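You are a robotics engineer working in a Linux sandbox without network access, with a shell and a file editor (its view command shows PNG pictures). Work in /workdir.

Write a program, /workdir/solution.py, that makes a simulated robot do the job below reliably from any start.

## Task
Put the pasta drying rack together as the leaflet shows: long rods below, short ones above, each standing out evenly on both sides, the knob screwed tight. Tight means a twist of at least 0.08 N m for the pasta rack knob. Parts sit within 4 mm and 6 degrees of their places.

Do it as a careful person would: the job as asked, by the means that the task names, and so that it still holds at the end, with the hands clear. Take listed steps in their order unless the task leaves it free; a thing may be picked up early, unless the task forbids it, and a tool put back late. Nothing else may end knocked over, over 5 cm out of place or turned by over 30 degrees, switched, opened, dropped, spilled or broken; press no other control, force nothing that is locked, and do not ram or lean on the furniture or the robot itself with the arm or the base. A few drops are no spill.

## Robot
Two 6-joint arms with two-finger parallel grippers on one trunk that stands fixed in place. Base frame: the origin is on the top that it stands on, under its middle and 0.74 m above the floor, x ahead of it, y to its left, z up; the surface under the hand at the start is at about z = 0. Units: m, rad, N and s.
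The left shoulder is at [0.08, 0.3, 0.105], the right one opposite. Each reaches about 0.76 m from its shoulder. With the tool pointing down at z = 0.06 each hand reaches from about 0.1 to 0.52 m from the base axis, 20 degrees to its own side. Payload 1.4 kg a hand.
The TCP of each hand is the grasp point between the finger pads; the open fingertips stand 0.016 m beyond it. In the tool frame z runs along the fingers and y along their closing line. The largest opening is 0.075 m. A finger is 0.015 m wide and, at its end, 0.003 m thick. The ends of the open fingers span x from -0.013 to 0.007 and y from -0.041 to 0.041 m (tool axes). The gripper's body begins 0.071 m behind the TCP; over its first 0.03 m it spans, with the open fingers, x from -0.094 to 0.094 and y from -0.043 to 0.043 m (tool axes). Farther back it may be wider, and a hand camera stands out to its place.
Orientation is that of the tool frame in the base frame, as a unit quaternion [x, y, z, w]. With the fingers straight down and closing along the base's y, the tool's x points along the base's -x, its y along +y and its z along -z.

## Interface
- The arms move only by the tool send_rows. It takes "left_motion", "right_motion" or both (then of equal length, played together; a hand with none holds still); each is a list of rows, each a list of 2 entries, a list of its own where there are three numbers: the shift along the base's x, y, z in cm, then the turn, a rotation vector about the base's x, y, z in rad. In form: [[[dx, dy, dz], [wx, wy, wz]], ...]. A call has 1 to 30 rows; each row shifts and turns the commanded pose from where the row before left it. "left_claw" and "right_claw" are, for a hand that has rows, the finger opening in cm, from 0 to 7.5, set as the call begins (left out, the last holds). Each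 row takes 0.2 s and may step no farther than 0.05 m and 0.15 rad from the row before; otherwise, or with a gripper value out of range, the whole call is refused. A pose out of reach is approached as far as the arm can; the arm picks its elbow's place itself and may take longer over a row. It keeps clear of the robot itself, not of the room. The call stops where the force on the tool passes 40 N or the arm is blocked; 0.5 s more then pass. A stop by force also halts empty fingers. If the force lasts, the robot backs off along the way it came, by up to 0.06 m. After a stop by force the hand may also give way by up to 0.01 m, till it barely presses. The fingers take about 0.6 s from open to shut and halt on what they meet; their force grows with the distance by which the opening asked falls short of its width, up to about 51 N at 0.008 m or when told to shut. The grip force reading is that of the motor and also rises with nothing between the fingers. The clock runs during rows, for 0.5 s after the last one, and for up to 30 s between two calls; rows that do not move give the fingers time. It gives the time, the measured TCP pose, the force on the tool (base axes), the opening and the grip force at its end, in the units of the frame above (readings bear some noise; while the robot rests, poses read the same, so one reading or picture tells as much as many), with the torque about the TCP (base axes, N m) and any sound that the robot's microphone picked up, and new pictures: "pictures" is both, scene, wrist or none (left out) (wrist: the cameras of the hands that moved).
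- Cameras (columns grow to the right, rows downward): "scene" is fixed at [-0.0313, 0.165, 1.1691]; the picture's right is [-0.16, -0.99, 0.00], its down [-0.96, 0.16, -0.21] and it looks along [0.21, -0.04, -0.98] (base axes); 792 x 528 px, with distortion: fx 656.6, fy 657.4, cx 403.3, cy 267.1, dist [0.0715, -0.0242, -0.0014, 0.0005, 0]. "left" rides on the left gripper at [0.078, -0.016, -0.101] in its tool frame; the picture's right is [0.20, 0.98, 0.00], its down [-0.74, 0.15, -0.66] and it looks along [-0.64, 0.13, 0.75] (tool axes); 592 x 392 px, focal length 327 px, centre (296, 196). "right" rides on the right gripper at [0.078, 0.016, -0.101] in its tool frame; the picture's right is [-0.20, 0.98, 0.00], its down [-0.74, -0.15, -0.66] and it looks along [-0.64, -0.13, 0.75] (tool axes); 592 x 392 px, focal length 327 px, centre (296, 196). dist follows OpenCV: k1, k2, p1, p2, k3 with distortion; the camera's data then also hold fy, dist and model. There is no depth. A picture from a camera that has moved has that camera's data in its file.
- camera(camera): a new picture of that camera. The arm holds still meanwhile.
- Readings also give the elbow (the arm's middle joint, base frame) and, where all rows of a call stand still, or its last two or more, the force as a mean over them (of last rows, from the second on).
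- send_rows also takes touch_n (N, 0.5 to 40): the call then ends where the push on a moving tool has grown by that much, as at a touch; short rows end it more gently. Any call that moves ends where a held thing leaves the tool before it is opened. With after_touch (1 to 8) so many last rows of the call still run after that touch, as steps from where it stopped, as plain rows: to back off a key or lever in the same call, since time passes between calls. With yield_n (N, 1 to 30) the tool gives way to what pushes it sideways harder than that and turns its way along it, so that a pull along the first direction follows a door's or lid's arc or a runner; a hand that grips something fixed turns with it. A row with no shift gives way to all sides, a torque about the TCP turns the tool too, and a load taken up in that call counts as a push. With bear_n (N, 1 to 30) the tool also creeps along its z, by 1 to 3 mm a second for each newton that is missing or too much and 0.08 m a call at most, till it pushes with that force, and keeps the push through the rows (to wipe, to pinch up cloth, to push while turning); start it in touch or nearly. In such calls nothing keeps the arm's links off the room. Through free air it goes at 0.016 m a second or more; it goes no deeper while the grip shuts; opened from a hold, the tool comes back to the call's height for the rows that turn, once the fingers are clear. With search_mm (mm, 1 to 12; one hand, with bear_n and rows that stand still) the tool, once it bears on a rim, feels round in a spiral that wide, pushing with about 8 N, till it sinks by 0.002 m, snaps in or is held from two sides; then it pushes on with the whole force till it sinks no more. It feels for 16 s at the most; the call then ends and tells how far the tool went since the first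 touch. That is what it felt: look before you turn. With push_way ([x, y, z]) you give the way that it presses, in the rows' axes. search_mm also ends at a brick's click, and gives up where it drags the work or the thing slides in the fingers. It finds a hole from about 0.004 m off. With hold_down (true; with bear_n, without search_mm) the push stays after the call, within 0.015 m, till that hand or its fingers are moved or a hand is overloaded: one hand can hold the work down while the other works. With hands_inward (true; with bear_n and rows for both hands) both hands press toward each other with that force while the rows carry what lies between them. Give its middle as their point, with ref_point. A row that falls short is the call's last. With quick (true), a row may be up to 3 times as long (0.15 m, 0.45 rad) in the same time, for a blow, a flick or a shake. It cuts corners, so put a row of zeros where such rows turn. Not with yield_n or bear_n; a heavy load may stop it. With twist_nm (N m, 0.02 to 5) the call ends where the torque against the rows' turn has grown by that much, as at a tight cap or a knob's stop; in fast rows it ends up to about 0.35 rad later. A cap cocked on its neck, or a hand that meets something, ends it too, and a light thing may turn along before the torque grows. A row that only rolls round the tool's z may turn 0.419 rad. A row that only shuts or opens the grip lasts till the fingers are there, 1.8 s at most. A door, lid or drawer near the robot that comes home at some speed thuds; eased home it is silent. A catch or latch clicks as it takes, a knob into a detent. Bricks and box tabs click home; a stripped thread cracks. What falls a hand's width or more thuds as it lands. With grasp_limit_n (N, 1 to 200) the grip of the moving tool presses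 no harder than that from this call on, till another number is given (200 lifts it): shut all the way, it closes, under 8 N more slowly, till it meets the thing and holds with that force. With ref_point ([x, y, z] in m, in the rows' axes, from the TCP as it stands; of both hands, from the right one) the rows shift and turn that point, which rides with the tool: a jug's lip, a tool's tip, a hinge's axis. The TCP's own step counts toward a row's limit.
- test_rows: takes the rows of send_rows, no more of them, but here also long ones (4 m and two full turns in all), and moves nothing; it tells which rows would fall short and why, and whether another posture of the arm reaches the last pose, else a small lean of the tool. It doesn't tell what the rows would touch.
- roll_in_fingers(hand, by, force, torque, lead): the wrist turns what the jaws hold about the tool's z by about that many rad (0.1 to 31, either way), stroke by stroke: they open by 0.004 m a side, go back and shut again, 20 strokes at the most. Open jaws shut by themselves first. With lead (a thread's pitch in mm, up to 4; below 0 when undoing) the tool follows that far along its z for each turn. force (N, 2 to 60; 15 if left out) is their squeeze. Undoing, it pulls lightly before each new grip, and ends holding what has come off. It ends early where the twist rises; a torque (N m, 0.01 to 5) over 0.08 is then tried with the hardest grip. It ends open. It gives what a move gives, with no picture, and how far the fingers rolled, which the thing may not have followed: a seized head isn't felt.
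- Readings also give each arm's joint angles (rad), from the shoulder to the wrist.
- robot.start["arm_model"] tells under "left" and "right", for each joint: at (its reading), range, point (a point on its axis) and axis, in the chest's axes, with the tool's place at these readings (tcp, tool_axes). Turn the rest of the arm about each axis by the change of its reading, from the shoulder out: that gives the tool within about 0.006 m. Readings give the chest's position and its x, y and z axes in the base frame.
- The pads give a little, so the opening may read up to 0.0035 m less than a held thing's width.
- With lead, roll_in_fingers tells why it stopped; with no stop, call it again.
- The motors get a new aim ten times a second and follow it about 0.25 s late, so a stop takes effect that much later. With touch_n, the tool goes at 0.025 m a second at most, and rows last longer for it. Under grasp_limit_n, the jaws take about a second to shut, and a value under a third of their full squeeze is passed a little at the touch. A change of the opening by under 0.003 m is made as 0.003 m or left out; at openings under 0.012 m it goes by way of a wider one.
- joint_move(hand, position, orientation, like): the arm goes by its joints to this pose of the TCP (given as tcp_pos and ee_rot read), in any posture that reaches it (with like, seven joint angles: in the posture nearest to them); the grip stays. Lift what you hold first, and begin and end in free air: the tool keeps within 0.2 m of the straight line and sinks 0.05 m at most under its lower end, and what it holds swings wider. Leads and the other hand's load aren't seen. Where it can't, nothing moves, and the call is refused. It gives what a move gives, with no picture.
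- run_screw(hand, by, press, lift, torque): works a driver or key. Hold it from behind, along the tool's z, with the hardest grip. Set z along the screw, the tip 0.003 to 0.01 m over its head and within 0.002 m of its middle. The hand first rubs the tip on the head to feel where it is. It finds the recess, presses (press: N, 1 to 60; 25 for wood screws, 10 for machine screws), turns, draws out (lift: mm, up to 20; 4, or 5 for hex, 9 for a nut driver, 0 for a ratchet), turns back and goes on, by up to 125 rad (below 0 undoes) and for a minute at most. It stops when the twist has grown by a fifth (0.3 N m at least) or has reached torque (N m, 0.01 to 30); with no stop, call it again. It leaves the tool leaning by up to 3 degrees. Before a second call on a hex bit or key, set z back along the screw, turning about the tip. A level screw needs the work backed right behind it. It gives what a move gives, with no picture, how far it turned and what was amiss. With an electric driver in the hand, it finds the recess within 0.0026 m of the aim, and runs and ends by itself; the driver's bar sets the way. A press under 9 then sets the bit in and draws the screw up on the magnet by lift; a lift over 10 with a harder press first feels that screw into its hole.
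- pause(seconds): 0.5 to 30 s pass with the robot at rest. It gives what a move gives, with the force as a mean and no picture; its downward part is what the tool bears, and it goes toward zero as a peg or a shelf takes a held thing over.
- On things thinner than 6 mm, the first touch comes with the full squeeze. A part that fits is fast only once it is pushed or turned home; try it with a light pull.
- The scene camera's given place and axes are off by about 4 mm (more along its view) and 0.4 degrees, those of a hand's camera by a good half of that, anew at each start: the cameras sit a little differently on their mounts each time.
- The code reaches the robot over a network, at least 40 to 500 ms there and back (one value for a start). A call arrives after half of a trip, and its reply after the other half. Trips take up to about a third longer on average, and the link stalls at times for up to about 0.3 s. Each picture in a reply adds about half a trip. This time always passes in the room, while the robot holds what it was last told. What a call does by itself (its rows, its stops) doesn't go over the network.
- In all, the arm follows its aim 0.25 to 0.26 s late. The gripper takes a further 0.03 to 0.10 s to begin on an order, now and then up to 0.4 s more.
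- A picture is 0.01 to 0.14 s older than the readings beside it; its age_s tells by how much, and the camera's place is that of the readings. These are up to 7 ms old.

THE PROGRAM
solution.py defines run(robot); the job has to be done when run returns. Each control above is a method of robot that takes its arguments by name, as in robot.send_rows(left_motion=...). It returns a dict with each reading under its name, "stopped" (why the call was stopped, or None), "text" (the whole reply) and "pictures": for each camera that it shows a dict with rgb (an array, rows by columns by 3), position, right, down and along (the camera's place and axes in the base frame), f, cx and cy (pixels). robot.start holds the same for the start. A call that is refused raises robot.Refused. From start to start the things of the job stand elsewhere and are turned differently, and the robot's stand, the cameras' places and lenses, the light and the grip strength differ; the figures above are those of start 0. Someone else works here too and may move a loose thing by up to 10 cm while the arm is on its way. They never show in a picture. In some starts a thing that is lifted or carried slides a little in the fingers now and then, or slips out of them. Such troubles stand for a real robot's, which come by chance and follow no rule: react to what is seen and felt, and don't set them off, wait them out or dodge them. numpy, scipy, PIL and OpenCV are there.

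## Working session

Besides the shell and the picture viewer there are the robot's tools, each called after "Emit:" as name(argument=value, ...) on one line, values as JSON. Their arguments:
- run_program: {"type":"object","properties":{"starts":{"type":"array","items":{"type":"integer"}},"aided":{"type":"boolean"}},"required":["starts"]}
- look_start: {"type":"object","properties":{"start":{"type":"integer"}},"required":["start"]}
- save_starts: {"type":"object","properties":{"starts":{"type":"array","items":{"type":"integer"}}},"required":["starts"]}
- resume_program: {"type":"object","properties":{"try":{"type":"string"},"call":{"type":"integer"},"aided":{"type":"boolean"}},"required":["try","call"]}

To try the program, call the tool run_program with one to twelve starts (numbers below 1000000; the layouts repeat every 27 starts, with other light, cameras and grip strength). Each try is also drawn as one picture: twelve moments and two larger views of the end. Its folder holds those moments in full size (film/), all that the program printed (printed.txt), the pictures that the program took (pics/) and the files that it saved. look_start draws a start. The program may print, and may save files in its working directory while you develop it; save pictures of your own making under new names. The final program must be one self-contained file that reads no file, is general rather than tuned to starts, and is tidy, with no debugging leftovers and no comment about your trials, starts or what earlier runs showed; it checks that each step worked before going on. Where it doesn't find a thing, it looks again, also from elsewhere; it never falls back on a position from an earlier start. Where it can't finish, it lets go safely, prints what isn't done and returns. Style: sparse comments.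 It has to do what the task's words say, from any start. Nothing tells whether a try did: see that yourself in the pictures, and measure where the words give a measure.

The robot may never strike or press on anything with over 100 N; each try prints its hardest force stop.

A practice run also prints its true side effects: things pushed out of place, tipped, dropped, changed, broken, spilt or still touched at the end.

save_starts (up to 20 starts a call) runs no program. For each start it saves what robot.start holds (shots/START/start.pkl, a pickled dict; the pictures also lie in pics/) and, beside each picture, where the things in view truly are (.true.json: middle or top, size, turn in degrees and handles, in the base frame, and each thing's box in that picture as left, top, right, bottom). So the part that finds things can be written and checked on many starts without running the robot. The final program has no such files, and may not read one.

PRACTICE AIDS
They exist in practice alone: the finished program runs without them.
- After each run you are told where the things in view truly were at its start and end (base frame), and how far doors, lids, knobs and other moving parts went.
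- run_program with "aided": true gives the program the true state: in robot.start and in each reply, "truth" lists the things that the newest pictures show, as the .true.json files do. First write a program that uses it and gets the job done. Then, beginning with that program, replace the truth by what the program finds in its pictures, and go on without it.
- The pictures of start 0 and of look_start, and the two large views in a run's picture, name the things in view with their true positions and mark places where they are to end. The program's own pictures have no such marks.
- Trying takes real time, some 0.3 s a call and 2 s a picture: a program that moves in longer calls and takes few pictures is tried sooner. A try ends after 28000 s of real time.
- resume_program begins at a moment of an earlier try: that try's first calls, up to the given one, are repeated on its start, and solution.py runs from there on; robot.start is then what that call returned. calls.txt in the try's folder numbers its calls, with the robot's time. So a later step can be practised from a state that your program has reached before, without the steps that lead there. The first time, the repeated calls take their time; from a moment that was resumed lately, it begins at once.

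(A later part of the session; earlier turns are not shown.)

```bash
cd /workdir && cat dev/src/f*.py dev/src/g*.py
```

```text
# ---------------------------------------------------------------- both arms among the things on the table

PARKS = np.array([[swung, *fold, 0, 0] for fold in ((-0.6, 1.65, 1.25), (-0.45, 1.25, 1.3), (-0.15, 0.65, 1.3))
                  for swung in (0, 0.5, 1, 1.5)])
Guess = namedtuple('Guess', 'merit matches worst surprise jolted slides state')


class Cell:
    """Finds ways and viewpoints for the arms and keeps the belief in step with the pictures."""

    def __init__(self, robot):
        self.robot, self.belief, self.dice = robot, Belief(), np.random.default_rng(0)
        self.arms = [Arm(self, name) for name in ('left', 'right')]
        self.scene_camera = Thing(self.belief, 'scene')
        self.scene_camera.put(camera_pose(robot.start['pictures']['scene']), spread([4, 4, 8], 0.4))
        picture = robot.start['pictures']['left']
        self.lens, self.picture_size = (picture['f'], np.array([picture['cx'], picture['cy']])), np.shape(picture['rgb'])[:2]
        self.things, self.rack, self.at_hand = [], [], None
        self.bounds = np.array([[-0.25, -0.45, 0.06], [0.44, 0.43, 1]])

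    def add(self, name, shape):
        self.things.append(Thing(self.belief, name, shape))
        return self.things[-1]

    def other(self, arm):
        return self.arms[arm is self.arms[0]]

    def obstacles(self, *without, rack_move=np.eye(4)):
        without = [*without, *(arm.held for arm in self.arms)]
        return {thing: rack_move @ thing.pose if thing in self.rack else thing.pose
                for thing in self.things if thing.known and thing not in without}

    def clearance(self, arm, q, obstacles, opening=None, load=None, touch=None, strangers=NO_BALLS):
        """The least gap of each posture. Given things that the load may touch, it and the fingers may come near to all."""
        balls = arm.balls(q, opening, arm.load() if load is None else load)
        moving = np.delete(balls, [ARM_END - 2, ARM_END - 1], -2)
        centres, radii = moving[..., :3], moving[..., 3]
        index = np.arange(radii.shape[-1])
        carried = index >= ARM_END - 2
        close, outer = ((index < FINGER_END) | carried) & (touch is not None), (index < HAND_END) | carried
        gaps = centres[..., 2] - radii + close * (0.004 + carried)
        for thing, T in obstacles.items():
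            apart = thing.shape.distance(carry(inverse(T), centres)) - radii
            gaps = np.minimum(gaps, apart + carried * (thing in (touch or ())))
        gaps *= np.where(close, 4, 1)
        room = np.minimum(centres - self.bounds[0], self.bounds[1] - centres).min(-1) - radii + 0.025
        own = ball_gaps(moving[..., outer, :], balls[..., WRIST_END + 1:ARM_END, :]).min(-1)
        return np.minimum(np.min([gaps, room, ball_gaps(moving, np.vstack([BODY, strangers])) - 0.01], (0, -1)), own)

    def ease(self, arm, T, obstacles, load=None, **how):
        """Near 1 where the hand can take pose T with room to spare; below 0 where it cannot."""
        ease = arm.room(T)
        able = ease > 0
        if able.any():
            load = load[able] if np.ndim(load) > 2 else load
            ease[able] = np.minimum(ease[able], self.clearance(arm, arm.posture(T[able]), obstacles, load=load, **how) / 0.03 - 0.1)
        return np.tanh(ease)

    def route(self, arm, goal):
        """Postures that lead to the goal, from trees grown at both ends; None if there is no way."""
        start, other = arm.joints, self.other(arm)
        load = arm.load() + np.outer(norm(arm.load()[:, :3], axis=1), [0, 0, 0, 0.04])
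        how = dict(obstacles=self.obstacles(), load=load, strangers=other.balls(load=other.load()) + [0, 0, 0, 0.012])
        ends, caution = np.array([start, goal]), 1
        tight = self.clearance(arm, ends, **how) - 0.002
        if tight[1] < -0.008:
            return None

        def between(a, b):
            return np.linspace(a, b, int(norm(b - a) / 0.035) + 2)

        def free(postures):
            need = np.minimum(0.018 + 0.017 * caution ** 2, (tight + 0.06 * caution * norm(postures[:, None] - ends, axis=2)).min(1))
            return (self.clearance(arm, postures, **how) > need) & (joint_room(postures) > min(0, *joint_room(ends) - 0.01))

        def grow(branch, target):
            """The branch led on toward the target, and some way along what stops it."""
            ahead = between(branch[-1], target)
            branch = np.vstack([branch, ahead[1:np.cumprod(free(ahead)).sum()]])
            for _ in range(min(int(norm(target - branch[-1]) / 0.035), 12)):
                steps = unit(unit(target - branch[-1]) + self.dice.normal(size=(50, 6)) * np.linspace(0.1, 1.5, 50)[:, None])
                branch = np.vstack([branch, (branch[-1] + 0.035 * steps)[free(branch[-1] + 0.035 * steps)][:1]])
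            return branch

        if free(between(start, goal)).all():
            return between(start, goal)
        trees = [ends[:1]], [ends[1:]]
        for i in range(300):
            mine, theirs, caution = trees[i % 2], trees[1 - i % 2], 0.98 * caution
            blend = self.dice.dirichlet([1, 1, 1]) @ [start, goal, np.r_[ends[i % 2, 0], -0.4, 1.2, 1, ends[i % 2, 4:]]]
            target = np.clip(blend + self.dice.normal(0, min(0.1 + i / 60, 0.8), 6), JOINT_LOW + 0.15, JOINT_HIGH - 0.15)
            target[2] = np.clip(target[2], 0.6, 2.7)
            mine.append(grow(min(mine, key=lambda branch: norm(branch[-1] - target)), target))
            near = min(theirs, key=lambda branch: norm(branch[-1] - mine[-1][-1]))
            bridge = between(mine[-1][-1], near[-1])
            if free(bridge).all():
                path = np.vstack([mine[-1], bridge, near[::-1]])[::1 - 2 * (i % 2)]
                for _ in range(30):
                    j, k = np.sort(self.dice.integers(-5, len(path) + 5, 2)).clip(0, len(path) - 1)
                    if free(between(path[j], path[k])).all():
                        path = np.vstack([path[:j], between(path[j], path[k]), path[k:]])
                return path
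        return None

    def travel(self, arm, goal, opening=None):
        """Drives the arm to the goal, slowly where it is tight, if there is a way; tells whether there was."""
        for _ in range(3):
            path = self.route(arm, goal)
            if path is None:
                break
            gaps = minimum_filter1d(self.clearance(arm, path, self.obstacles()), 7)
            with suppress(Shortfall):
                arm.drive(path, 0.3 + 0.7 * ramp(gaps, 0.012, 0.045), opening)
                arm.learn(arm.links(goal)[6])
                return True
        return False

    def move(self, arm, goal, opening=None):
        other, balls = self.other(arm), arm.balls(goal, load=arm.load())
        self.make_room(other, balls)
        if not self.travel(arm, goal, opening):
            if not other.busy:
                self.park(other, balls)
            if other.busy or not self.travel(arm, goal, opening):
                raise Setback(f'no free way for the {arm.name} arm')

    def make_room(self, arm, balls):
        if not arm.busy and ball_gaps(arm.balls()[:ARM_END - 3], balls).min() < 0.025:
            self.park(arm, balls)

    def park(self, arm, balls=NO_BALLS):
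        other = self.other(arm)
        postures = PARKS * [arm.side, 1, 1, 1, 1, 1]
        gaps = self.clearance(arm, postures, self.obstacles(), strangers=np.vstack([other.balls(load=other.load()), other.claim, balls]))
        if not any(self.travel(arm, goal) for goal in postures[np.argsort(-np.minimum(gaps, 0.045), kind='stable')[:4]]):
            raise Setback(f'the {arm.name} arm cannot get out of the way')

    def reserve(self, arm, poses):
        """Keeps the other arm away from where this one is going to work."""
        arm.claim = np.vstack(arm.balls(arm.posture(np.array(poses)), OPEN, arm.load()))
        self.make_room(self.other(arm), arm.claim)

    def picture(self, arm=None):
        """A view from an arm's camera or from the scene camera."""
        camera = arm.camera if arm else self.scene_camera
        picture = self.robot.camera(camera=camera.name)['pictures'][camera.name]
        if arm:
            arm.take_reading(joints_for(arm.side, camera_pose(picture) @ inverse(camera_mount(arm.side))))
        return View(picture, camera, self.arms)

    def in_sight(self, arm, cameras, points):
        """For each camera pose, the share of the points that it would show."""
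        hand = [pixels(camera_mount(arm.side), solid, *self.lens)[0] for solid in gripper_solids(OPEN)]
        free = shrink(paint(np.ones(self.picture_size, np.float32), hand), 25)
        shown = sample(free, pixels(cameras, points, *self.lens)[0]) > 0.9
        eyes = cameras[:, None, :3, 3]
        for thing in self.things:
            for drum in thing.shape.drums * thing.known:
                back = inverse(thing.pose)
                own = thing.shape.distance(carry(back, points)) < 0.005
                shown &= own | ~hits_drum(carry(back, eyes), carry(back, points), drum, 0.003)
        for ball in self.other(arm).balls():
            t = np.sum((ball[:3] - eyes) * (points - eyes), -1) / np.sum((points - eyes) ** 2, -1)
            shown &= norm(eyes + (points - eyes) * t.clip(0, 1)[..., None] - ball[:3], axis=-1) > ball[3]
        return shown.mean(1)

    def viewpoint(self, arm, points, distance, dislike):
        """A posture from which the arm's camera shows the points, and its cost."""
        n, middle, other, found = 16000, points.mean(0), self.other(arm), []
        f, centre = self.lens
        strangers = np.vstack([other.balls(load=other.load()), other.claim])
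        for slack in (0, 0.3, 0.6, 1, 1, 1):
            wide = 105 + 125 * slack
            rays = unit(np.c_[self.dice.uniform((-wide, 45 - centre[1]), (wide, 0), (n, 2)) / f, np.ones(n)])
            R = Rotation.from_quat(self.dice.normal(size=(n, 4))).as_matrix()
            far = self.dice.uniform(distance[0], distance[1] + 0.2 * slack, (n, 1))
            cameras = frame(R, middle - (R @ rays[..., None])[..., 0] * far)
            tools = cameras @ inverse(arm.camera.seen_from(arm))
            ease = self.ease(arm, tools, self.obstacles(), opening=OPEN, strangers=strangers)
            found.append([values[ease > 0.45 - 0.15 * slack] for values in (cameras, tools, ease)])
            cameras, tools, ease = map(np.concatenate, zip(*found))
            if len(tools) > 20:
                break
        if not len(tools):
            return None, np.inf
        q, sight = arm.posture(tools), cameras[:, :3, 3] - middle
        strain = 0.5 * (1 - ease) + 0.2 * norm(q - arm.joints, axis=1) + ramp(abs(q[:, 0]), 1.1, 1.7) + ramp(tools[:, 2, 2], 0.1, 0.6)
        cost = 4 * (1 - self.in_sight(arm, cameras, points)) + 3 * norm(sight, axis=1) + strain + dislike(unit(sight), q)
        return q[cost.argmin()], cost.min()

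    def look_at(self, points, distance, dislike, arm=None):
        """Takes the given arm, or the better of the free ones, to where it sees the points."""
        arms, blocked = [arm] if arm else [free for free in self.arms if not free.busy], None
        for _ in range(4):
            offers = [(*self.viewpoint(a, points, distance, dislike), a) for a in arms]
            q, _, arm = min(offers, key=lambda offer: offer[1] + 3 * (offer[2] is blocked))
            try:
                if q is not None:
                    self.move(arm, q, opening=OPEN)
                    return self.picture(arm)
            except Setback:
                blocked = arm
        raise Setback('no place to look from')

    def look_round(self, points, axis, slant, sights, distance=(0.13, 0.38)):
        """Looks at a slant to the axis, from a side that the list of sights does not hold yet, and adds it."""
        def dislike(sight, _):
            alike = [(unit(np.cross(sight, axis)) @ unit(np.cross(old, axis))) ** 2 + 0.3 * sight @ old for old in sights]
            return 2.5 * abs(sight @ axis - slant) + 2.5 * sum(alike) / max(len(sights), 1)

        view = self.look_at(points, distance, dislike)
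        sights.append(unit(view.pose[:3, 3] - points.mean(0)))
        return view

    def jolt(self, thing):
        """Allows for the thing having slid in the fingers, or having been pushed a little."""
        if thing.parent in self.arms:
            thing.parent.doubt_hold(5, 10)
        else:
            thing = self.rack[0] if thing in self.rack else thing
            thing.loosen(level_doubt(thing.pose, thing.shape, [8, 8, 0], [0, 0, 5]))

    def track(self, view, *things):
        """Fits the things to the view; gives the matches of those that it really shows."""
        before, known = self.belief.state, [thing for thing in self.things if thing.known]
        view.pose = view.camera.pose
        things = [thing for thing in things if np.sum(contour(view, thing, known)[3] == OUTLINE) > 8]
        rods = [thing for thing in things if isinstance(thing.shape, Rod)]

        def attempt(rough=False, jolted=None, slides=()):
            self.belief.state = before
            if jolted:
                self.jolt(jolted)
            for rod, by in slides:
                rod.displace(slide(Z, by))
                rod.loosen(spread([0, 0, 2 + min(abs(by) / MM / 2, 10)], 0))
            matches, surprise = fit(view, things, known, rough)
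            merit = sum(match.share() + 0.4 * (match.thing in rods) * match.ends() for match in matches)
            merit -= surprise / 200 + 0.15 * bool(jolted) + sum(0.05 if rod is self.at_hand else 0.3 for rod, _ in slides)
            return Guess(merit, dict(zip(things, matches)), min(matches, key=lambda match: match.share(OUTLINE)),
                         surprise, jolted, slides, self.belief.state)

        def adopt(*guesses):
            guess = max(guesses, key=lambda guess: guess.merit)
            self.belief.state = guess.state
            view.pose = view.camera.pose
            return guess

        while things:
            best = adopt(attempt(True), attempt())
            if best.worst.share() < 0.7 or best.surprise > 30:
                best = adopt(best, attempt(True, best.worst.thing))
            for rod in rods:
                if rod in things and best.matches[rod].ends() < (0.8 if rod is self.at_hand else 0.5):
                    by = scan_axis(view, rod, known) + (self.belief.x - before[0])[rod.slot][2]
                    if rod is self.at_hand or abs(by) > 0.006:
                        moved = attempt(False, best.jolted, [*best.slides, (rod, by)])
                        best = adopt(best, moved) if moved.matches[rod].ends() > 0.65 else adopt(best)
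            if best.worst.share(OUTLINE) > 0.5 and best.surprise < 60:
                return best.matches
            things.remove(best.worst.thing)
        self.belief.state = before
        view.pose = view.camera.pose
        return {}


# ---------------------------------------------------------------- finding the parts

TABLE = lattice(np.arange(0, 0.72, 0.006), np.arange(-0.8, 0.8, 0.006), [0])


def from_above(sight, _):
    return 2 * ramp(sight[:, 2], 0.8, 0.3)


class Bench(Cell):
    """The cell with the rack's parts, and how to find them."""

    def __init__(self, robot):
        super().__init__(robot)
        self.foot, self.post, self.knob = self.add('foot', Foot()), self.add('post', Post()), self.add('knob', Knob())
        long, short = Rod(LONG), Rod(SHORT)
        self.rods = [self.add('long rod', long) for _ in range(4)] + [self.add('short rod', short) for _ in range(3)]
        self.rests = [self.add('long rods', Rest(LONG, 4)), self.add('short rods', Rest(SHORT, 3))]
        self.leaflet = self.add('leaflet', Leaflet())
        self.rack, self.unsure = [self.foot], {self.post, self.knob}

    def survey(self):
        scenes = [self.picture()]
        for arm in self.arms:
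            if self.foot.known or arm.pose[2, 3] > 0.2:
                self.park(arm)
            else:
                arm.glide(shift([-0.08, 0, 0.03]) @ arm.pose, 1)
                arm.drive(np.linspace(arm.joints, PARKS[0], 20))
        scenes.append(self.picture())
        self.find(self.foot, scenes[:], 0.25 * EX, 0.45, least=0.4)
        views = scenes + [view for arm in self.arms for view in self.study_rack(5, arm)[-2:]]
        self.track(self.picture(), self.foot)
        for view in scenes:
            view.pose = self.scene_camera.pose
        middle = self.foot.pose[:3, 3]
        self.find(self.leaflet, views, middle + [0.25, 0.25, 0], least=0.62)
        for rest, rods, side in zip(self.rests, (self.rods[:4], self.rods[4:]), (1, -1)):
            self.find(rest, views, middle + 0.3 * side * EY)
            for rod, T in zip(rods, rest.pose @ rest.shape.seats):
                rod.put(T, level_doubt(T, rod.shape, [2, 2, 0.3], [0.1, 0.1, 0.4]), rest)
        self.find(self.post, views, middle + [0.2, -0.25, 0])
        self.find(self.knob, views, middle - 0.35 * EY)
        self.widen_bounds()

    def widen_bounds(self):
        """The table is free as far out as things lie on it, and a little beyond."""
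        spots = np.vstack([carry(thing.pose, thing.shape.solids[0]) for thing in self.things])
        self.bounds[0, 1:] = min(self.bounds[0, 1], -0.55, spots[:, 1].min() - 0.15), -1
        self.bounds[1, :2] = 0.72, max(self.bounds[1, 1], spots[:, 1].max() + 0.05)

    def find(self, thing, views, near, within=0.8, least=0.5):
        """Scans the views for the thing, and adds views of the likeliest unseen places until it shows."""
        shape = thing.shape
        family = self.rack if thing is self.foot else [other for other in self.things if thing in (other, other.parent)]
        if shape.colour != 'wood':
            family += self.rests
        places = TABLE[norm((TABLE - near)[:, :2], axis=1) < within]
        hope = np.exp(-norm(places - near, axis=1) / 0.25)
        for _ in range(10):
            for view in views:
                view.blank([other for other in self.things if other.known and other not in family])
            T, score = scan_table(views, shape, places)
            if score > least:
                return thing.put(T, level_doubt(T, shape, [10, 10, 0.2], [0.05, 0.05, 3]))
            seen = sum(sample(view.free, view.project(places)[0]) * (1 if view.camera.parent else 0.3) for view in views)
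            hint = 3 * (norm((places - carry(T, shape.middle))[:, :2], axis=1) < 0.02) if score > 0.3 else 0
            spot = places[np.argmax(hope * (1 + hint) / (seen + 0.3))]
            hope *= ramp(norm(places - spot, axis=1), -0.01, 0.2)
            views.append(self.look_at(spot + lathe([(0.06, 0), (0.15, 0)], 8), (0.3, 0.7), from_above))
        raise Setback(f'the {thing.name} cannot be found')

    def search(self, thing, **how):
        """Finds a thing that is not where it was."""
        near, views = carry(thing.pose, thing.shape.middle) * [1, 1, 0], [self.picture()]
        for arm in self.arms:
            if not arm.busy:
                self.park(arm)
        self.find(thing, views + [self.picture()], near, **how)

    def study_rack(self, count, arm=None):
        """Fits the rack, and with it the arms' errors, to so many unlike views; gives them."""
        views, postures = [], []

        def dislike(sight, q):
            slant = from_above(sight, q) if len(self.rack) == 1 else 2 * abs(sight[:, 2] - 0.5)
            return slant + sum(1.6 * np.exp(-norm(q - p, axis=1)) for p in postures)

        for _ in range(count + 4):
            near = len(views) > 1
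            profile = [(0.02, FOOT_HEIGHT), (0.06 if near else 0.1, FOOT_HEIGHT)] + [(0.02, 0.12), (0.02, 0.22)] * (len(self.rack) > 1)
            view = self.look_at(carry(self.foot.pose, lathe(profile, 8)), (0.18 if near else 0.25, 0.55), dislike, arm)
            postures.append(view.camera.parent.joints)
            if self.track_rack(view).keys() & {self.foot, self.post}:
                views.append(view)
            else:
                self.search(self.foot, within=0.3, least=0.4)
            if len(views) == count:
                self.unsure.discard(self.foot)
                return views
        raise Setback('the foot is not where it was seen')

    def track_rack(self, view):
        """Fits the rack to the view, however it has been turned; gives the matches."""
        for thing in self.rack[1:]:
            thing.loosen(spread([0.1, 0.1, 0.3], 0.5) if thing in self.rods else spread([0.05, 0.05, 0], 0.15))  # play
        before, foot = self.belief.state, self.foot
        if not self.track(view, *self.rack[:2]):
            foot.loosen(spread([25, 25, 0], 0))
            pushed = self.belief.state
            if self.track(view, *self.rack[:2]):
                before = pushed
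        rods, scores = [rod for rod in self.rods if rod in self.rack], []
        for _ in range(60):
            holes = Match(view, self.rack[:2][-1], self.rack, 2).share(HOLE_RIM)
            scores.append(holes + sum(rate([view], rod.shape, rod.pose) for rod in rods))
            foot.displace(turn(Z, 3 * DEG))

        def attempt(steps):
            self.belief.state = before
            if steps:
                foot.displace(turn(Z, 3 * DEG * ((steps + 42) % 60 - 42)))
                foot.loosen(spread([3, 3, 0], [0, 0, 6]))
            seen = self.track(view, *self.rack)
            return sum(match.share() + match.share(HOLE_RIM) + match.ends() / 2 for match in seen.values()), seen, self.belief.state

        guesses = {0, np.argmax(scores) * (max(scores) > 1.1 * scores[0] + 0.05)}
        _, matches, self.belief.state = max(map(attempt, guesses), key=lambda guess: guess[0])
        view.pose = view.camera.pose
        return matches

    def lose(self, thing):
        """Takes it that the thing has fallen, most likely straight down."""
        thing.put(slide(Z, REST_HEIGHT - carry(thing.pose, thing.shape.middle)[2]) @ thing.pose, spread(10, 3))
        self.unsure.add(thing)

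    def locate(self, thing):
        if thing not in self.unsure:
            return
        if thing is self.foot:
            self.study_rack(2)
        elif not self.study(thing):
            self.search(thing)
            if not self.study(thing):
                raise Setback(f'it is not clear how the {thing.name} lies')
        self.unsure.discard(thing)

    def study(self, thing):
        """Looks at a loose part from unlike sides until two views agree on how it lies."""
        shape, sights, seen = thing.shape, [], False
        for _ in range(5):
            points = carry(thing.pose, np.vstack(shape.balls[:, None, :3] + 0.015 * np.vstack([np.eye(3), -np.eye(3)])))
            view = self.look_round(points, EZ, 0.6 if thing is self.knob else 0.8, sights, (0.16, 0.45))
            before = self.belief.state

            def merit(T):
                self.belief.state = before
                if T is not None:
                    thing.put(T, level_doubt(T, shape, [12, 12, 8], 4))
                match = self.track(view, thing).get(thing)
                if not match:
                    return 0
                return match.share(OUTLINE) + match.share(HOLE_RIM) + rate([view], shape, thing.pose) + 0.06 * (T is None)

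            best = max([None] * seen + shape.lookalikes(thing.pose), key=merit)
            if merit(best):
                if best is None:
                    thing.ground()
                    return True
                seen = True
            elif not seen:
                break
        return False
```

```bash
cd /workdir && cat dev/src/h*.py
```

```text
# ---------------------------------------------------------------- handling the parts

Plan = namedtuple('Plan', 'score arm hold symmetry way')
NO_PLAN = Plan(0, None, None, None, None)
RUN_UP, LIFT = 0.055, 0.06


def lowering(T):
    return slide(Z, np.array([LIFT, 0.002])) @ T


class Planner(Bench):
    """Chooses arms and holds, and what to move first where none will do."""

    def reach(self, arm, shape, holds, stages, touch=None):
        """For each hold, the ease of its worst stage under the best of the shape's symmetries, and that symmetry.

        A stage is a pose of the part, how far the hand stands back from it, and the obstacles; it grips at the first.
        With things that it may touch, the part counts as a load.
        """
        G = shape.symmetries[:, None] @ holds
        hands = np.array([T @ G @ slide(Z, -back) for T, back, _ in stages])
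        load = place_balls(inverse(G), NO_BALLS if touch is None else shape.balls)
        how = dict(touch=touch or (), strangers=place_balls(shift(shoulder(-arm.side)), ARM_COLUMN))
        ease = arm.room(hands).min(0)
        for i, opening in [*enumerate([shape.jaws[0]] * len(stages)), (0, shape.width)]:
            able = ease > 0
            ease[able] = np.minimum(ease[able], self.ease(arm, hands[i][able], stages[i][2], load[able], opening=opening, **how))
        return ease.max(0), shape.symmetries[ease.argmax(0)]

    def plan_carry(self, thing, T, ways, rack_move=np.eye(4), rough=False):
        """The best way to pick the thing up at T and lead it along one of the ways."""
        shape, obstacles, plans = thing.shape, self.obstacles(thing, rack_move=rack_move), [NO_PLAN]
        worth = (1 - shape.costs) * np.where(shape.firm, 1, 0.5 * rough)
        holds, worth = shape.holds[worth > 0], worth[worth > 0]
        for arm in self.arms:
            pick, first = self.reach(arm, shape, holds, [(T, 0, obstacles), (T, RUN_UP, obstacles), (lowering(T)[0], 0, obstacles)])
            able = np.flatnonzero(pick > 0)
            for way in ways if len(able) else ():
                stages = [(rack_move @ W, 0, obstacles) for W in way] + [(rack_move @ way[-1], 0.02, obstacles)]
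                lead, last = self.reach(arm, shape, holds[able], stages, self.rack)
                scores = np.minimum(1.3 * pick[able], lead) * worth[able]
                i = scores.argmax()
                plans.append(Plan(scores[i], arm, holds[able[i]], first[able[i]], way @ last[i]))
        return max(plans, key=lambda plan: plan.score)

    def plan_guide(self, thing, way, whole_rack=False):
        """The best way to take hold of a part of the rack and guide it along a way."""
        shape, plans = thing.shape, [NO_PLAN]
        stages = [(T, 0, self.obstacles(thing, rack_move=T @ inverse(way[0]) if whole_rack else np.eye(4)))
                  for T in way[np.linspace(0, len(way) - 1, 5).astype(int)]]
        for arm in self.arms:
            ease, first = self.reach(arm, shape, shape.holds, stages + [(thing.pose, RUN_UP, stages[0][2])])
            scores = ease * (1 - shape.costs) * shape.firm
            i = scores.argmax()
            plans.append(Plan(scores[i], arm, shape.holds[i], first[i], way @ first[i]))
        return max(plans, key=lambda plan: plan.score)

    def elbow_room(self, balls, *without):
        """The least gap from the balls to the robot's fixed parts and to the things."""
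        fixed = np.vstack([BODY] + [arm.balls()[ARM_END - 2:] for arm in self.arms])
        gaps = [thing.shape.distance(carry(inverse(T), balls[..., :3])) - balls[..., 3] for thing, T in self.obstacles(*without).items()]
        return np.min(gaps + [ball_gaps(balls, fixed)], (0, -1))

    def rack_fits(self, T):
        """Whether a whole rack could turn on the spot with its foot at T."""
        sweep = np.c_[lathe([(LONG / 2, 0.085), (LONG / 2, 0.125)], 32), np.full(64, ROD_RADIUS)]
        return self.elbow_room(place_balls(T, sweep), *self.rack) > 0.015

    def rack_moves(self):
        """Shifts and turns of the rack on the table, the smaller ones mostly first."""
        steps = lattice(np.arange(-3, 5) * 0.03, np.arange(-3, 4) * 0.03, np.arange(-3, 4) * 25 * DEG)
        ends = shift(steps * [1, 1, 0]) @ self.foot.pose @ turn(Z, steps[:, 2])
        rim = np.c_[ring(FOOT_RADIUS - 0.01, 0.015, 40), np.full(40, 0.01)]
        gaps = [self.elbow_room(place_balls(shift(steps * [s, s, 0]) @ self.foot.pose, rim), *self.rack) for s in (0, 0.3, 0.6, 1)]
        free = (np.min(gaps, 0) > np.minimum(gaps[0] - 0.001, 0.015)) & self.rack_fits(ends)
        efforts = (12 * norm(steps[:, :2], axis=1) + 0.5 * abs(steps[:, 2])) * self.dice.uniform(1, 2.5, len(steps))
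        return [ends[i] @ inverse(self.foot.pose) for i in np.argsort(efforts) if free[i] and efforts[i]]

    def free_spots(self, thing, count):
        shape, n = thing.shape, 3000
        spots = (shift(self.dice.uniform((0.1, -0.4, 0), (0.55, 0.4, 0), (n, 3))) @ turn(Z, self.dice.uniform(0, 2 * np.pi, n))
                 @ self.dice.choice(shape.restings, n))
        return spots[self.elbow_room(place_balls(spots, shape.balls), thing) > 0.03][:count]

    def plan_change(self, thing, ways, least):
        """A move of the rack, or else of the thing, after which a carry would score over least: handle and plan."""
        handle, moves, spots = self.rack[:2][-1], [np.eye(4), *self.rack_moves()], [thing.pose, *self.free_spots(thing, 300)]

        @cache
        def drag(i):
            return self.plan_guide(handle, line(handle.pose, moves[i] @ handle.pose), True)

        @cache
        def relay(j):
            return self.plan_carry(thing, thing.pose, [lowering(spots[j])], rough=True)

        def options():
            yield from ((i, 0) for i in range(1, len(moves))[:130])
            within_reach = list(itertools.islice((j for j in range(1, len(spots)) if relay(j).score > 0.03), 40))
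            yield from ((0, j) for j in within_reach if handle is not self.foot or self.rack_fits(self.foot.pose))
            yield from zip(range(1, len(moves)), within_reach * 4)

        best = least, None, NO_PLAN
        for tried, (i, j) in enumerate(options()):
            score = self.plan_carry(thing, spots[j], ways, moves[i]).score
            if score > best[0] and j:
                score = min(score, 3 * relay(j).score)
            if score > best[0] and i:
                score = min(score, 3 * drag(i).score)
            if score > best[0]:
                best = (score, handle, drag(i)) if i else (score, thing, relay(j))
            if best[1] and best[0] > max(0.55 - tried / 400, 0.3):
                break
        return best[1:]


class Hands(Planner):
    """Taking hold of parts, showing them to the cameras and letting them go."""

    def take(self, thing, plan):
        arm, (wide, tight) = plan.arm, thing.shape.jaws
        thing.displace(plan.symmetry)
        for rider in self.things:
            if rider.parent is thing:
                rider.local = inverse(plan.symmetry) @ rider.local

        def hand(back):
            return thing.pose @ plan.hold @ slide(Z, -back)

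        self.reserve(arm, [hand(0), hand(RUN_UP), *(plan.way @ plan.hold if thing in self.rack else lowering(hand(0)))])
        self.move(arm, arm.posture(hand(RUN_UP)), opening=OPEN)
        for back, opening in ((0.028, OPEN), (0, wide)):
            view = self.picture(arm)
            if thing not in (self.track_rack(view) if thing in self.rack else self.track(view, thing)):
                raise Setback(f'the {thing.name} is not where it was seen')
            arm.busy = True
            if not back:
                arm.set_jaws(opening)
            arm.glide(hand(back), 0.3)
            if back:
                arm.settle(hand(back), 0.0015, arm.pose[:3, 2])
        arm.set_jaws(tight)
        if not tight and abs(arm.opening - thing.shape.width) > 0.005:
            raise Setback(f'the hand missed the {thing.name}')

    def grasp(self, thing, plan):
        self.take(thing, plan)
        thing.attach(plan.arm, spread(0.5 if thing in self.rack else 1.5, 1.5))
        plan.arm.held = thing

    def lift(self, thing, plan):
        self.grasp(thing, plan)
        plan.arm.glide(slide(Z, LIFT) @ plan.arm.pose, 0.4)
        self.check_hold(plan.arm)

    def check_hold(self, arm):
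        """Sees how the thing sits in the fingers, also with the other hand's camera where the own one is not enough."""
        thing, sights = arm.held, []
        arm.doubt_hold(1.5, 4)
        view, points = self.picture(arm), thing.shape.balls[:, :3]
        while not (self.track(view, thing) and max(thing.doubt_from(arm, end).max() for end in points[[0, -1]]) < 0.005):
            if len(sights) == 3:
                raise Setback(f'it is not clear how the {thing.name} sits in the fingers')
            arm.doubt_hold(2 * len(sights), 8 * len(sights))
            view = self.look_round(carry(thing.pose, points), thing.pose[:3, 2], 0, sights + [arm.pose[:3, 2]], (0.2, 0.55))
            sights.append(unit(view.pose[:3, 3] - arm.pose[:3, 3]))

    def release(self, arm, onto=None):
        """Opens the hand and draws it back the freest way."""
        thing, arm.held = arm.held, None
        if thing:
            thing.attach(onto, spread(2, 2))
        in_socket = self.foot.shape.distance(carry(inverse(self.foot.pose) @ arm.pose, 0.012 * EZ)) == 0
        arm.set_jaws(0 if in_socket else min(arm.opening + 0.028, OPEN))
        leans = np.array([0, 20, -20, 40, -40, 60, -60][:1 if in_socket else 7]) * DEG
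        hands = arm.pose @ shift(np.array([0.015, 0.03, 0.045])[:, None, None] * -turn(Y, leans)[:, :3, 2])
        ease = np.minimum.accumulate(self.ease(arm, hands, self.obstacles(), touch=(), strangers=self.other(arm).balls()))
        merit = ease - 0.2 * abs(leans) + [[0], [0.3], [0.6]] - 9 * (np.minimum.accumulate(arm.room(hands)) < -0.3)
        arm.busy, arm.claim = False, NO_BALLS
        if merit.max() > -5:
            arm.glide(np.concatenate(hands)[merit.argmax()], 0.4)

    def lay_down(self, arm, spot):
        thing = arm.held
        self.reserve(arm, arm.holding(lowering(spot)))
        self.move(arm, arm.posture(arm.holding(lowering(spot)[0])))
        self.track(self.picture(arm), thing)
        arm.glide(arm.holding(slide(Z, -0.002) @ spot), 0.3)
        self.release(arm)
        self.unsure.add(thing)

    def guide(self, thing, plan, press=0):
        """Takes hold of a part of the rack, moves it as the plan's way does and lets go."""
        change, arm = inverse(plan.way[0]) @ plan.way, plan.arm
        self.take(thing, plan)
        arm.follow(thing.pose @ change @ inverse(thing.seen_from(arm)), 0.3, press=press)
        if thing is self.rack[:2][-1] and not press:
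            end = thing.pose @ change[-1] @ self.foot.seen_from(thing)
            self.foot.put(shift(end[:3, 3] * [1, 1, 0]) @ turn(Z, bearing(end[:3, 0])), spread([6, 6, 0.2], [0.05, 0.05, 6]))
            self.unsure.add(self.foot)
        else:
            thing.displace(change[-1])
        self.release(arm)

    def fetch(self, thing, base, ways):
        """Lifts the thing in a hold that can lead it along one of the ways on the base; gives the arm and that way."""
        for changes_left in range(4, -1, -1):
            self.locate(self.foot)
            self.locate(thing)
            plan = self.plan_carry(thing, thing.pose, base.pose @ ways)
            score = plan.score * (base is not self.foot or self.rack_fits(self.foot.pose))
            if score > 0.25 or not changes_left:
                break
            handle, change = self.plan_change(thing, base.pose @ ways, 1.5 * score)
            if handle is thing:
                self.lift(thing, change)
                self.lay_down(change.arm, change.way[-1])
            elif handle:
                self.guide(handle, change)
            else:
                break
        if not plan.score:
            raise Setback(f'no hand can bring the {thing.name} to its place')
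        way = inverse(base.pose) @ plan.way
        self.lift(thing, plan)
        return plan.arm, way
```

```bash
cd /workdir && cat dev/src/i*.py
```

```text
# ---------------------------------------------------------------- the job

class Joint:
    """A held part that goes along its z (sense +1 or -1) into its place on a base; depth 0 is where they first meet."""

    def __init__(self, arm, base, mouth, sense, tip):
        self.arm, self.thing, self.base, self.mouth, self.sense, self.tip = arm, arm.held, base, mouth, sense, tip * EZ

    @property
    def onward(self):
        return self.sense * (self.base.pose @ self.mouth)[:3, 2]

    def hand(self, depth, change=np.eye(4)):
        return self.arm.holding(self.base.pose @ self.mouth @ slide(Z, self.sense * depth) @ change)

    def progress(self):
        """How deep the part's tip is, and how far off the line."""
        off = carry(inverse(self.mouth) @ self.thing.seen_from(self.base), self.tip) - self.tip
        return self.sense * off[2], norm(off[:2])

    def settle(self, depth, within):
        self.arm.settle(self.hand(depth), within, self.onward, carry(self.thing.seen_from(self.arm), self.tip))


class Job(Hands):
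    def glance(self, joint, view):
        """Fits the held part and the rack to the view; tells whether both sides of the joint showed."""
        seen = self.track(view, joint.thing, *self.rack)
        return joint.thing in seen and joint.base in seen

    def present(self, joint, stroke, slant, within):
        """Lines the held part up just short of its place, as seen from unlike sides."""
        arm, thing, sights, good = joint.arm, joint.thing, [], 0

        def doubt():
            return thing.doubt_from(joint.base, joint.tip)[:2].max()

        self.reserve(arm, joint.hand(np.linspace(-0.025, stroke, 6)))
        self.move(arm, arm.posture(joint.hand(-0.025)))
        arm.doubt_hold(1, 2)
        self.glance(joint, self.picture(arm))
        while good < 2 or doubt() > within + 0.0002 * len(sights):
            if len(sights) == min(good + 3, 7):
                raise Setback(f'the {thing.name} cannot be seen at its place')
            mouth = carry(joint.base.pose @ joint.mouth, joint.tip)
            points = np.vstack([mouth - np.outer([0.004, 0.008, 0.015, 0.025, 0.04, 0.07], joint.onward),
                                mouth + lattice([-0.015, 0.015], [-0.015, 0.015], [-0.02, 0.02])[::2], mouth + on_axis(-0.04, 0.04)])
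            if self.glance(joint, self.look_round(points, -joint.onward, slant, sights)):
                good += 1
                joint.settle(-0.007, 0.002)
        self.glance(joint, self.picture(self.other(arm)))
        self.glance(joint, self.picture(arm))
        joint.settle(-0.004, within)

    def enter(self, joint, stroke, slant):
        """Lowers the held part until it has found its way in, feeling round where it catches."""
        arm, round_trip = joint.arm, np.linspace(0, 4 * np.pi, 40)
        for _ in range(3):
            self.present(joint, stroke, slant, 0.0005)
            arm.glide(joint.hand(0.007), 0.08)
            for radius in (0.0015, 0.003, None):
                if joint.progress()[0] > 0.003:
                    joint.thing.loosen(spread(1, 1))
                    self.glance(joint, self.picture(self.other(arm)))
                    depth, off = joint.progress()
                    if depth > 0.003 and off < 0.003:
                        return
                if radius:
                    wiggle = shift(radius * np.c_[np.cos(round_trip), np.sin(round_trip), 0 * round_trip])
                    arm.follow(joint.hand(0.009, wiggle @ turn(Z, 10 * radius * np.sin(2.5 * round_trip))), 0.06)
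                    arm.glide(joint.hand(0.009), 0.06)
            arm.glide(joint.hand(-0.025), 0.3)
        raise Setback(f'the {joint.thing.name} does not go in')

    def leave(self, joint, place, doubt):
        """Lets go of a part that is in its joint, and takes it to be near its place on the base."""
        self.rack.append(joint.thing)
        joint.arm.held = None
        self.foot.loosen(spread([1.5, 1.5, 0], [0, 0, 1.5]))
        joint.thing.put(joint.base.pose @ place, doubt, joint.base)
        self.release(joint.arm)

    def measure(self, thing, points, axis, slant):
        """Looks at a part of the rack until its place along its own axis is sure. If the rack shows without it, it is loose."""
        sights, good, missing = [], 0, 0
        thing.loosen(spread([0, 0, 3], 0.5))
        while len(sights) < good + 4:
            view = self.look_round(carry(thing.pose, points), axis, slant, sights, (0.16, 0.5))
            seen = self.track_rack(view)
            good += thing in seen and seen[thing].ends() > 0.65
            missing += thing.parent in seen and thing not in seen and rate([view], thing.shape, thing.pose) < 0.2
            if good > 3 or good > 1 and thing.doubt_from(thing.parent)[2] < 0.0007:
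                return
        if missing > 2 and not good:
            self.rack.remove(thing)
            self.lose(thing)
        raise Setback(f'the {thing.name} does not show in its place')

    def fit_post(self):
        post, foot, seat = self.post, self.foot, slide(Z, FOOT_HEIGHT)
        self.at_hand = post
        if post not in self.rack:
            arm, way = self.fetch(post, foot, seat @ slide(Z, np.array([[0.045, 0.02, 0]])))
            joint = Joint(arm, foot, way[-1] @ slide(Z, TENON_LENGTH), -1, -TENON_LENGTH)
            self.enter(joint, TENON_LENGTH, 0.5)
            try:
                arm.glide(joint.hand(TENON_LENGTH), 0.15, press=4)
                arm.glide(joint.hand(TENON_LENGTH), press=22)
            finally:
                self.leave(joint, way[-1], spread([0.3, 0.3, 0], 0.6))
        self.measure(post, lathe([(0.05, 0), (0.01, 0.06), (0.01, 0.15)], 6), EZ, 0.4)
        height = post.seen_from(foot)[2, 3] - FOOT_HEIGHT
        if height > 0.002:
            self.guide(post, self.plan_slide(post, -height), press=26)
            raise Setback(f'the post stood {height / MM:.0f} mm too high')

    def plan_slide(self, thing, by):
        plan = self.plan_guide(thing, thing.pose @ slide(Z, np.linspace(0, by, 20)))
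        if not plan.score:
            raise Setback(f'no hand can get at the {thing.name}')
        return plan

    def hole(self, rod, level):
        """The middle of that hole in the rod's axes."""
        return carry(self.post.seen_from(rod), HOLES[level][:3, 3])

    def rod_at(self, level):
        return next((rod for rod in self.rods if rod in self.rack and norm(self.hole(rod, level)[:2]) < 0.013), None)

    def fit_rod(self, level, within=0.003):
        """Sees to it that a rod stands out evenly from that hole; tells whether it needed no correction."""
        if not self.rod_at(level):
            self.thread_rod(level)
        rod = self.at_hand = self.rod_at(level)
        for count in range(4):
            self.measure(rod, on_axis(*np.array([-1.1, -1, -0.9, 0, 0.9, 1, 1.1]) * rod.shape.half), rod.pose[:3, 2], 0)
            if abs(self.hole(rod, level)[2]) < min(within + 0.0004 * count, 0.003):
                return not count
            plan = self.plan_slide(rod, self.hole(rod, level)[2])
            self.grasp(rod, plan)
            self.rack.remove(rod)
            self.push_rod(Joint(plan.arm, self.post, rod.seen_from(self.post), 1, 0), self.hole(rod, level)[2])
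        raise Setback(f'the {rod.name} does not get even')

    def mend_rods(self, count):
        """Sees to those of the lowest rods that have been pushed far off since they were fitted."""
        for level in range(count):
            if not self.rod_at(level) or abs(self.hole(self.rod_at(level), level)[2]) > 0.008:
                self.attempt(self.fit_rod, level)

    def even_rods(self):
        """Measures all rods again and corrects them, until a whole round needs no correction."""
        for within in (0.002, 0.0025, 0.003, 0.003, 0.003):
            if all([self.attempt(self.fit_rod, level, within) for level in range(len(HOLES))]):
                return
        raise Setback('the rods do not stay even')

    def thread_rod(self, level):
        self.mend_rods(level)
        post, shape = self.post, self.rods[level].shape
        stroke = shape.half + POST_FLAT
        ways = HOLES[level] @ turn(X, np.array([[0], [np.pi]])) @ slide(Z, np.linspace(-stroke - 0.025, 0, 5))
        self.locate(self.foot)
        loose = [rod for rod in self.rods if rod.shape is shape and rod not in self.rack]
        for rod in loose:
            self.locate(rod)
        rod = self.at_hand = max(loose, key=lambda rod: self.plan_carry(rod, rod.pose, post.pose @ ways).score + 20 * rod.pose[2, 3])
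        arm, way = self.fetch(rod, post, ways)
        joint = Joint(arm, post, way[-1] @ slide(Z, -stroke), 1, shape.half)
        for _ in range(3):
            self.present(joint, stroke, 0.3, 0.0008)
            arm.glide(joint.hand(0.016), 0.08)
            if self.has_entered(joint):
                break
            arm.glide(joint.hand(-0.025), 0.2)
            self.jolt(post)
        else:
            raise Setback(f'the {rod.name} does not go in')
        self.push_rod(joint, stroke)

    def push_rod(self, joint, depth):
        """Slides the held rod to that depth, aiming beyond it by what friction holds back, and lets go."""
        arm, aim = joint.arm, depth
        try:
            if depth > 0.06:
                arm.glide(joint.hand(0.045), 0.1)
            for _ in range(4):
                arm.glide(joint.hand(aim), 0.2)
                self.foot.loosen(spread([1, 1, 0], [0, 0, 0.5]))
                self.glance(joint, self.picture(arm))
                short = depth - joint.progress()[0]
                if abs(short) < 0.0008:
                    break
                aim += np.clip(short, -0.003, 0.003)
        finally:
            self.leave(joint, joint.mouth @ slide(Z, joint.progress()[0]), spread([0.4, 0.4, 0], 1))

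    def has_entered(self, joint):
        """Whether the rod's tip is inside the post, rather than pushing it away."""
        before = self.belief.state
        self.foot.loosen(spread([5, 5, 1], 1.5))
        joint.thing.loosen(spread([1, 1, 3], 1))
        seen = [self.glance(joint, self.picture(arm)) for arm in (self.other(joint.arm), joint.arm)]
        depth, off = joint.progress()
        self.belief.state = before
        return any(seen) and depth > 0.008 and off < 0.003

    def fit_knob(self):
        self.mend_rods(len(HOLES))
        knob = self.at_hand = self.knob
        if knob not in self.rack:
            self.start_knob()
        self.measure(knob, lathe([(0.016, z) for z in (-0.06, -0.02, 0, 0.03)], 4), EZ, 0.2)
        plans = [self.plan_guide(knob, knob.pose @ turn(Z, np.linspace(half, -half, 31) * DEG)) for half in (60, 52, 45, 38, 30, 20)]
        plan = next((plan for plan in plans if plan.score > 0.2), plans[-1])
        if not plan.score:
            raise Setback('no hand can turn the knob')
        self.tighten(plan)

    def start_knob(self):
        """Sets the knob on the stud and turns it until the thread has taken it."""
        top = POST_LENGTH + STUD_LENGTH
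        way = slide(Z, top - np.array([-0.025, THREAD_DEPTH, THREAD_DEPTH, THREAD_DEPTH])) @ turn(Z, np.array([0, 0, -30, -60]) * DEG)
        arm, way = self.fetch(self.knob, self.post, way[None])
        joint = Joint(arm, self.post, way[0] @ slide(Z, -0.025), -1, 0)
        self.enter(joint, THREAD_DEPTH, 0.1)
        try:
            hands = joint.hand(THREAD_DEPTH + 0.001, turn(Z, np.arange(0, -120, -3) * DEG))
            able = (self.ease(arm, hands, self.obstacles(), touch=self.rack) > 0.1) & (arm.room(hands @ slide(Z, -0.02)) > 0)
            hands = hands[:max(20, np.cumprod(able).sum())]
            self.reserve(arm, hands[::4])
            arm.follow(hands, 0.4, press=2)
        finally:
            self.leave(joint, slide(Z, top - THREAD_DEPTH), spread([0.3, 0.3, 0], 1))

    def tighten(self, plan):
        """Turns the knob stroke by stroke. It is tight once it drags the rack round, pressed on the table as that is."""
        knob, arm = self.knob, plan.arm
        stroke = inverse(plan.way[len(plan.way) // 2]) @ plan.way @ plan.hold
        self.reserve(arm, plan.way[::3] @ plan.hold)
        self.park(self.other(arm), place_balls(self.foot.pose, np.array([[0, 0, z, LONG / 2] for z in (0.08, 0.16, 0.22)])))
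        self.take(knob, plan)
        heading, dragged = turn(Z, bearing(knob.pose[:3, 0])), 0

        def hands():
            return shift(knob.pose[:3, 3]) @ heading @ stroke

        for count in range(int(9 * 2 * np.pi / gap(stroke[0], stroke[-1])[1])):
            before = self.foot.pose
            arm.follow(hands()[0 if count else len(stroke) // 2:], 0.9, press=3)
            arm.set_jaws(0.05)
            self.foot.loosen(spread([1, 1, 0], [0, 0, 1]))
            knob.loosen(spread([0, 0, 0.3], 0))
            if len(self.track_rack(self.picture(arm))) < 2:
                raise Setback('the rack is not where it was seen')
            turned = gap(before, self.foot.pose)[1]
            dragged = dragged + turned if turned > 5 * DEG else 0
            if dragged > 15 * DEG and knob.seen_from(self.post)[2, 3] < POST_LENGTH + 0.003:
                return self.release(arm)
            arm.follow(hands()[::-1], 1.2)
            arm.learn(hands()[0])
            arm.set_jaws(0)
        raise Setback('the knob does not get tight')

    def recover(self):
        """Frees the hands after a setback, and doubts what they were working on."""
        self.unsure |= {self.foot, self.at_hand} - {None, *self.rack[1:]}
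        for arm in self.arms:
            thing, arm.held = arm.held, None
            if thing:
                arm.set_jaws(0)
                arm.held = thing
            if arm.lost_hold():
                self.lose(thing)
                arm.held, arm.busy, arm.claim = None, False, NO_BALLS
            elif thing:
                self.lay_aside(arm)
            elif arm.busy:
                self.release(arm)

    def lay_aside(self, arm):
        thing, obstacles = arm.held, self.obstacles()
        self.jolt(thing)
        self.track(self.picture(arm), thing)
        spots = np.concatenate(self.free_spots(thing, 200)[:, None] @ thing.shape.symmetries)
        ease = np.minimum(*(self.ease(arm, arm.holding(slide(Z, height) @ spots), obstacles, touch=()) for height in (LIFT, 0.008)))
        self.lay_down(arm, spots[ease.argmax()])

    def stand_clear(self):
        for arm in self.arms:
            self.park(arm)

    def attempt(self, step, *arguments, tries=8):
        """Repeats the step until it works; gives its answer if it did at once."""
        for count in range(1, tries + 1):
            try:
                if count > 1 or any(arm.busy for arm in self.arms):
                    self.recover()
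                return step(*arguments) and count == 1
            except Setback as setback:
                if count == tries:
                    raise Defeat(setback) from setback
                print(f'{setback}; trying again')


def run(robot):
    job = Job(robot)
    steps = [('finding the parts', job.survey), ('the post', job.fit_post),
             *((f'rod {level + 1}', job.fit_rod, level) for level in range(len(HOLES))),
             ('the knob', job.fit_knob), ('the last check of the rods', job.even_rods)]
    try:
        while steps:
            job.attempt(*steps[0][1:])
            del steps[0]
    except Defeat as defeat:
        print(f"Not done ({defeat}): {', '.join(name for name, *_ in steps)}.")
    try:
        job.attempt(job.stand_clear)
    except Defeat as defeat:
        print(f'The hands are not clear: {defeat}.')
```

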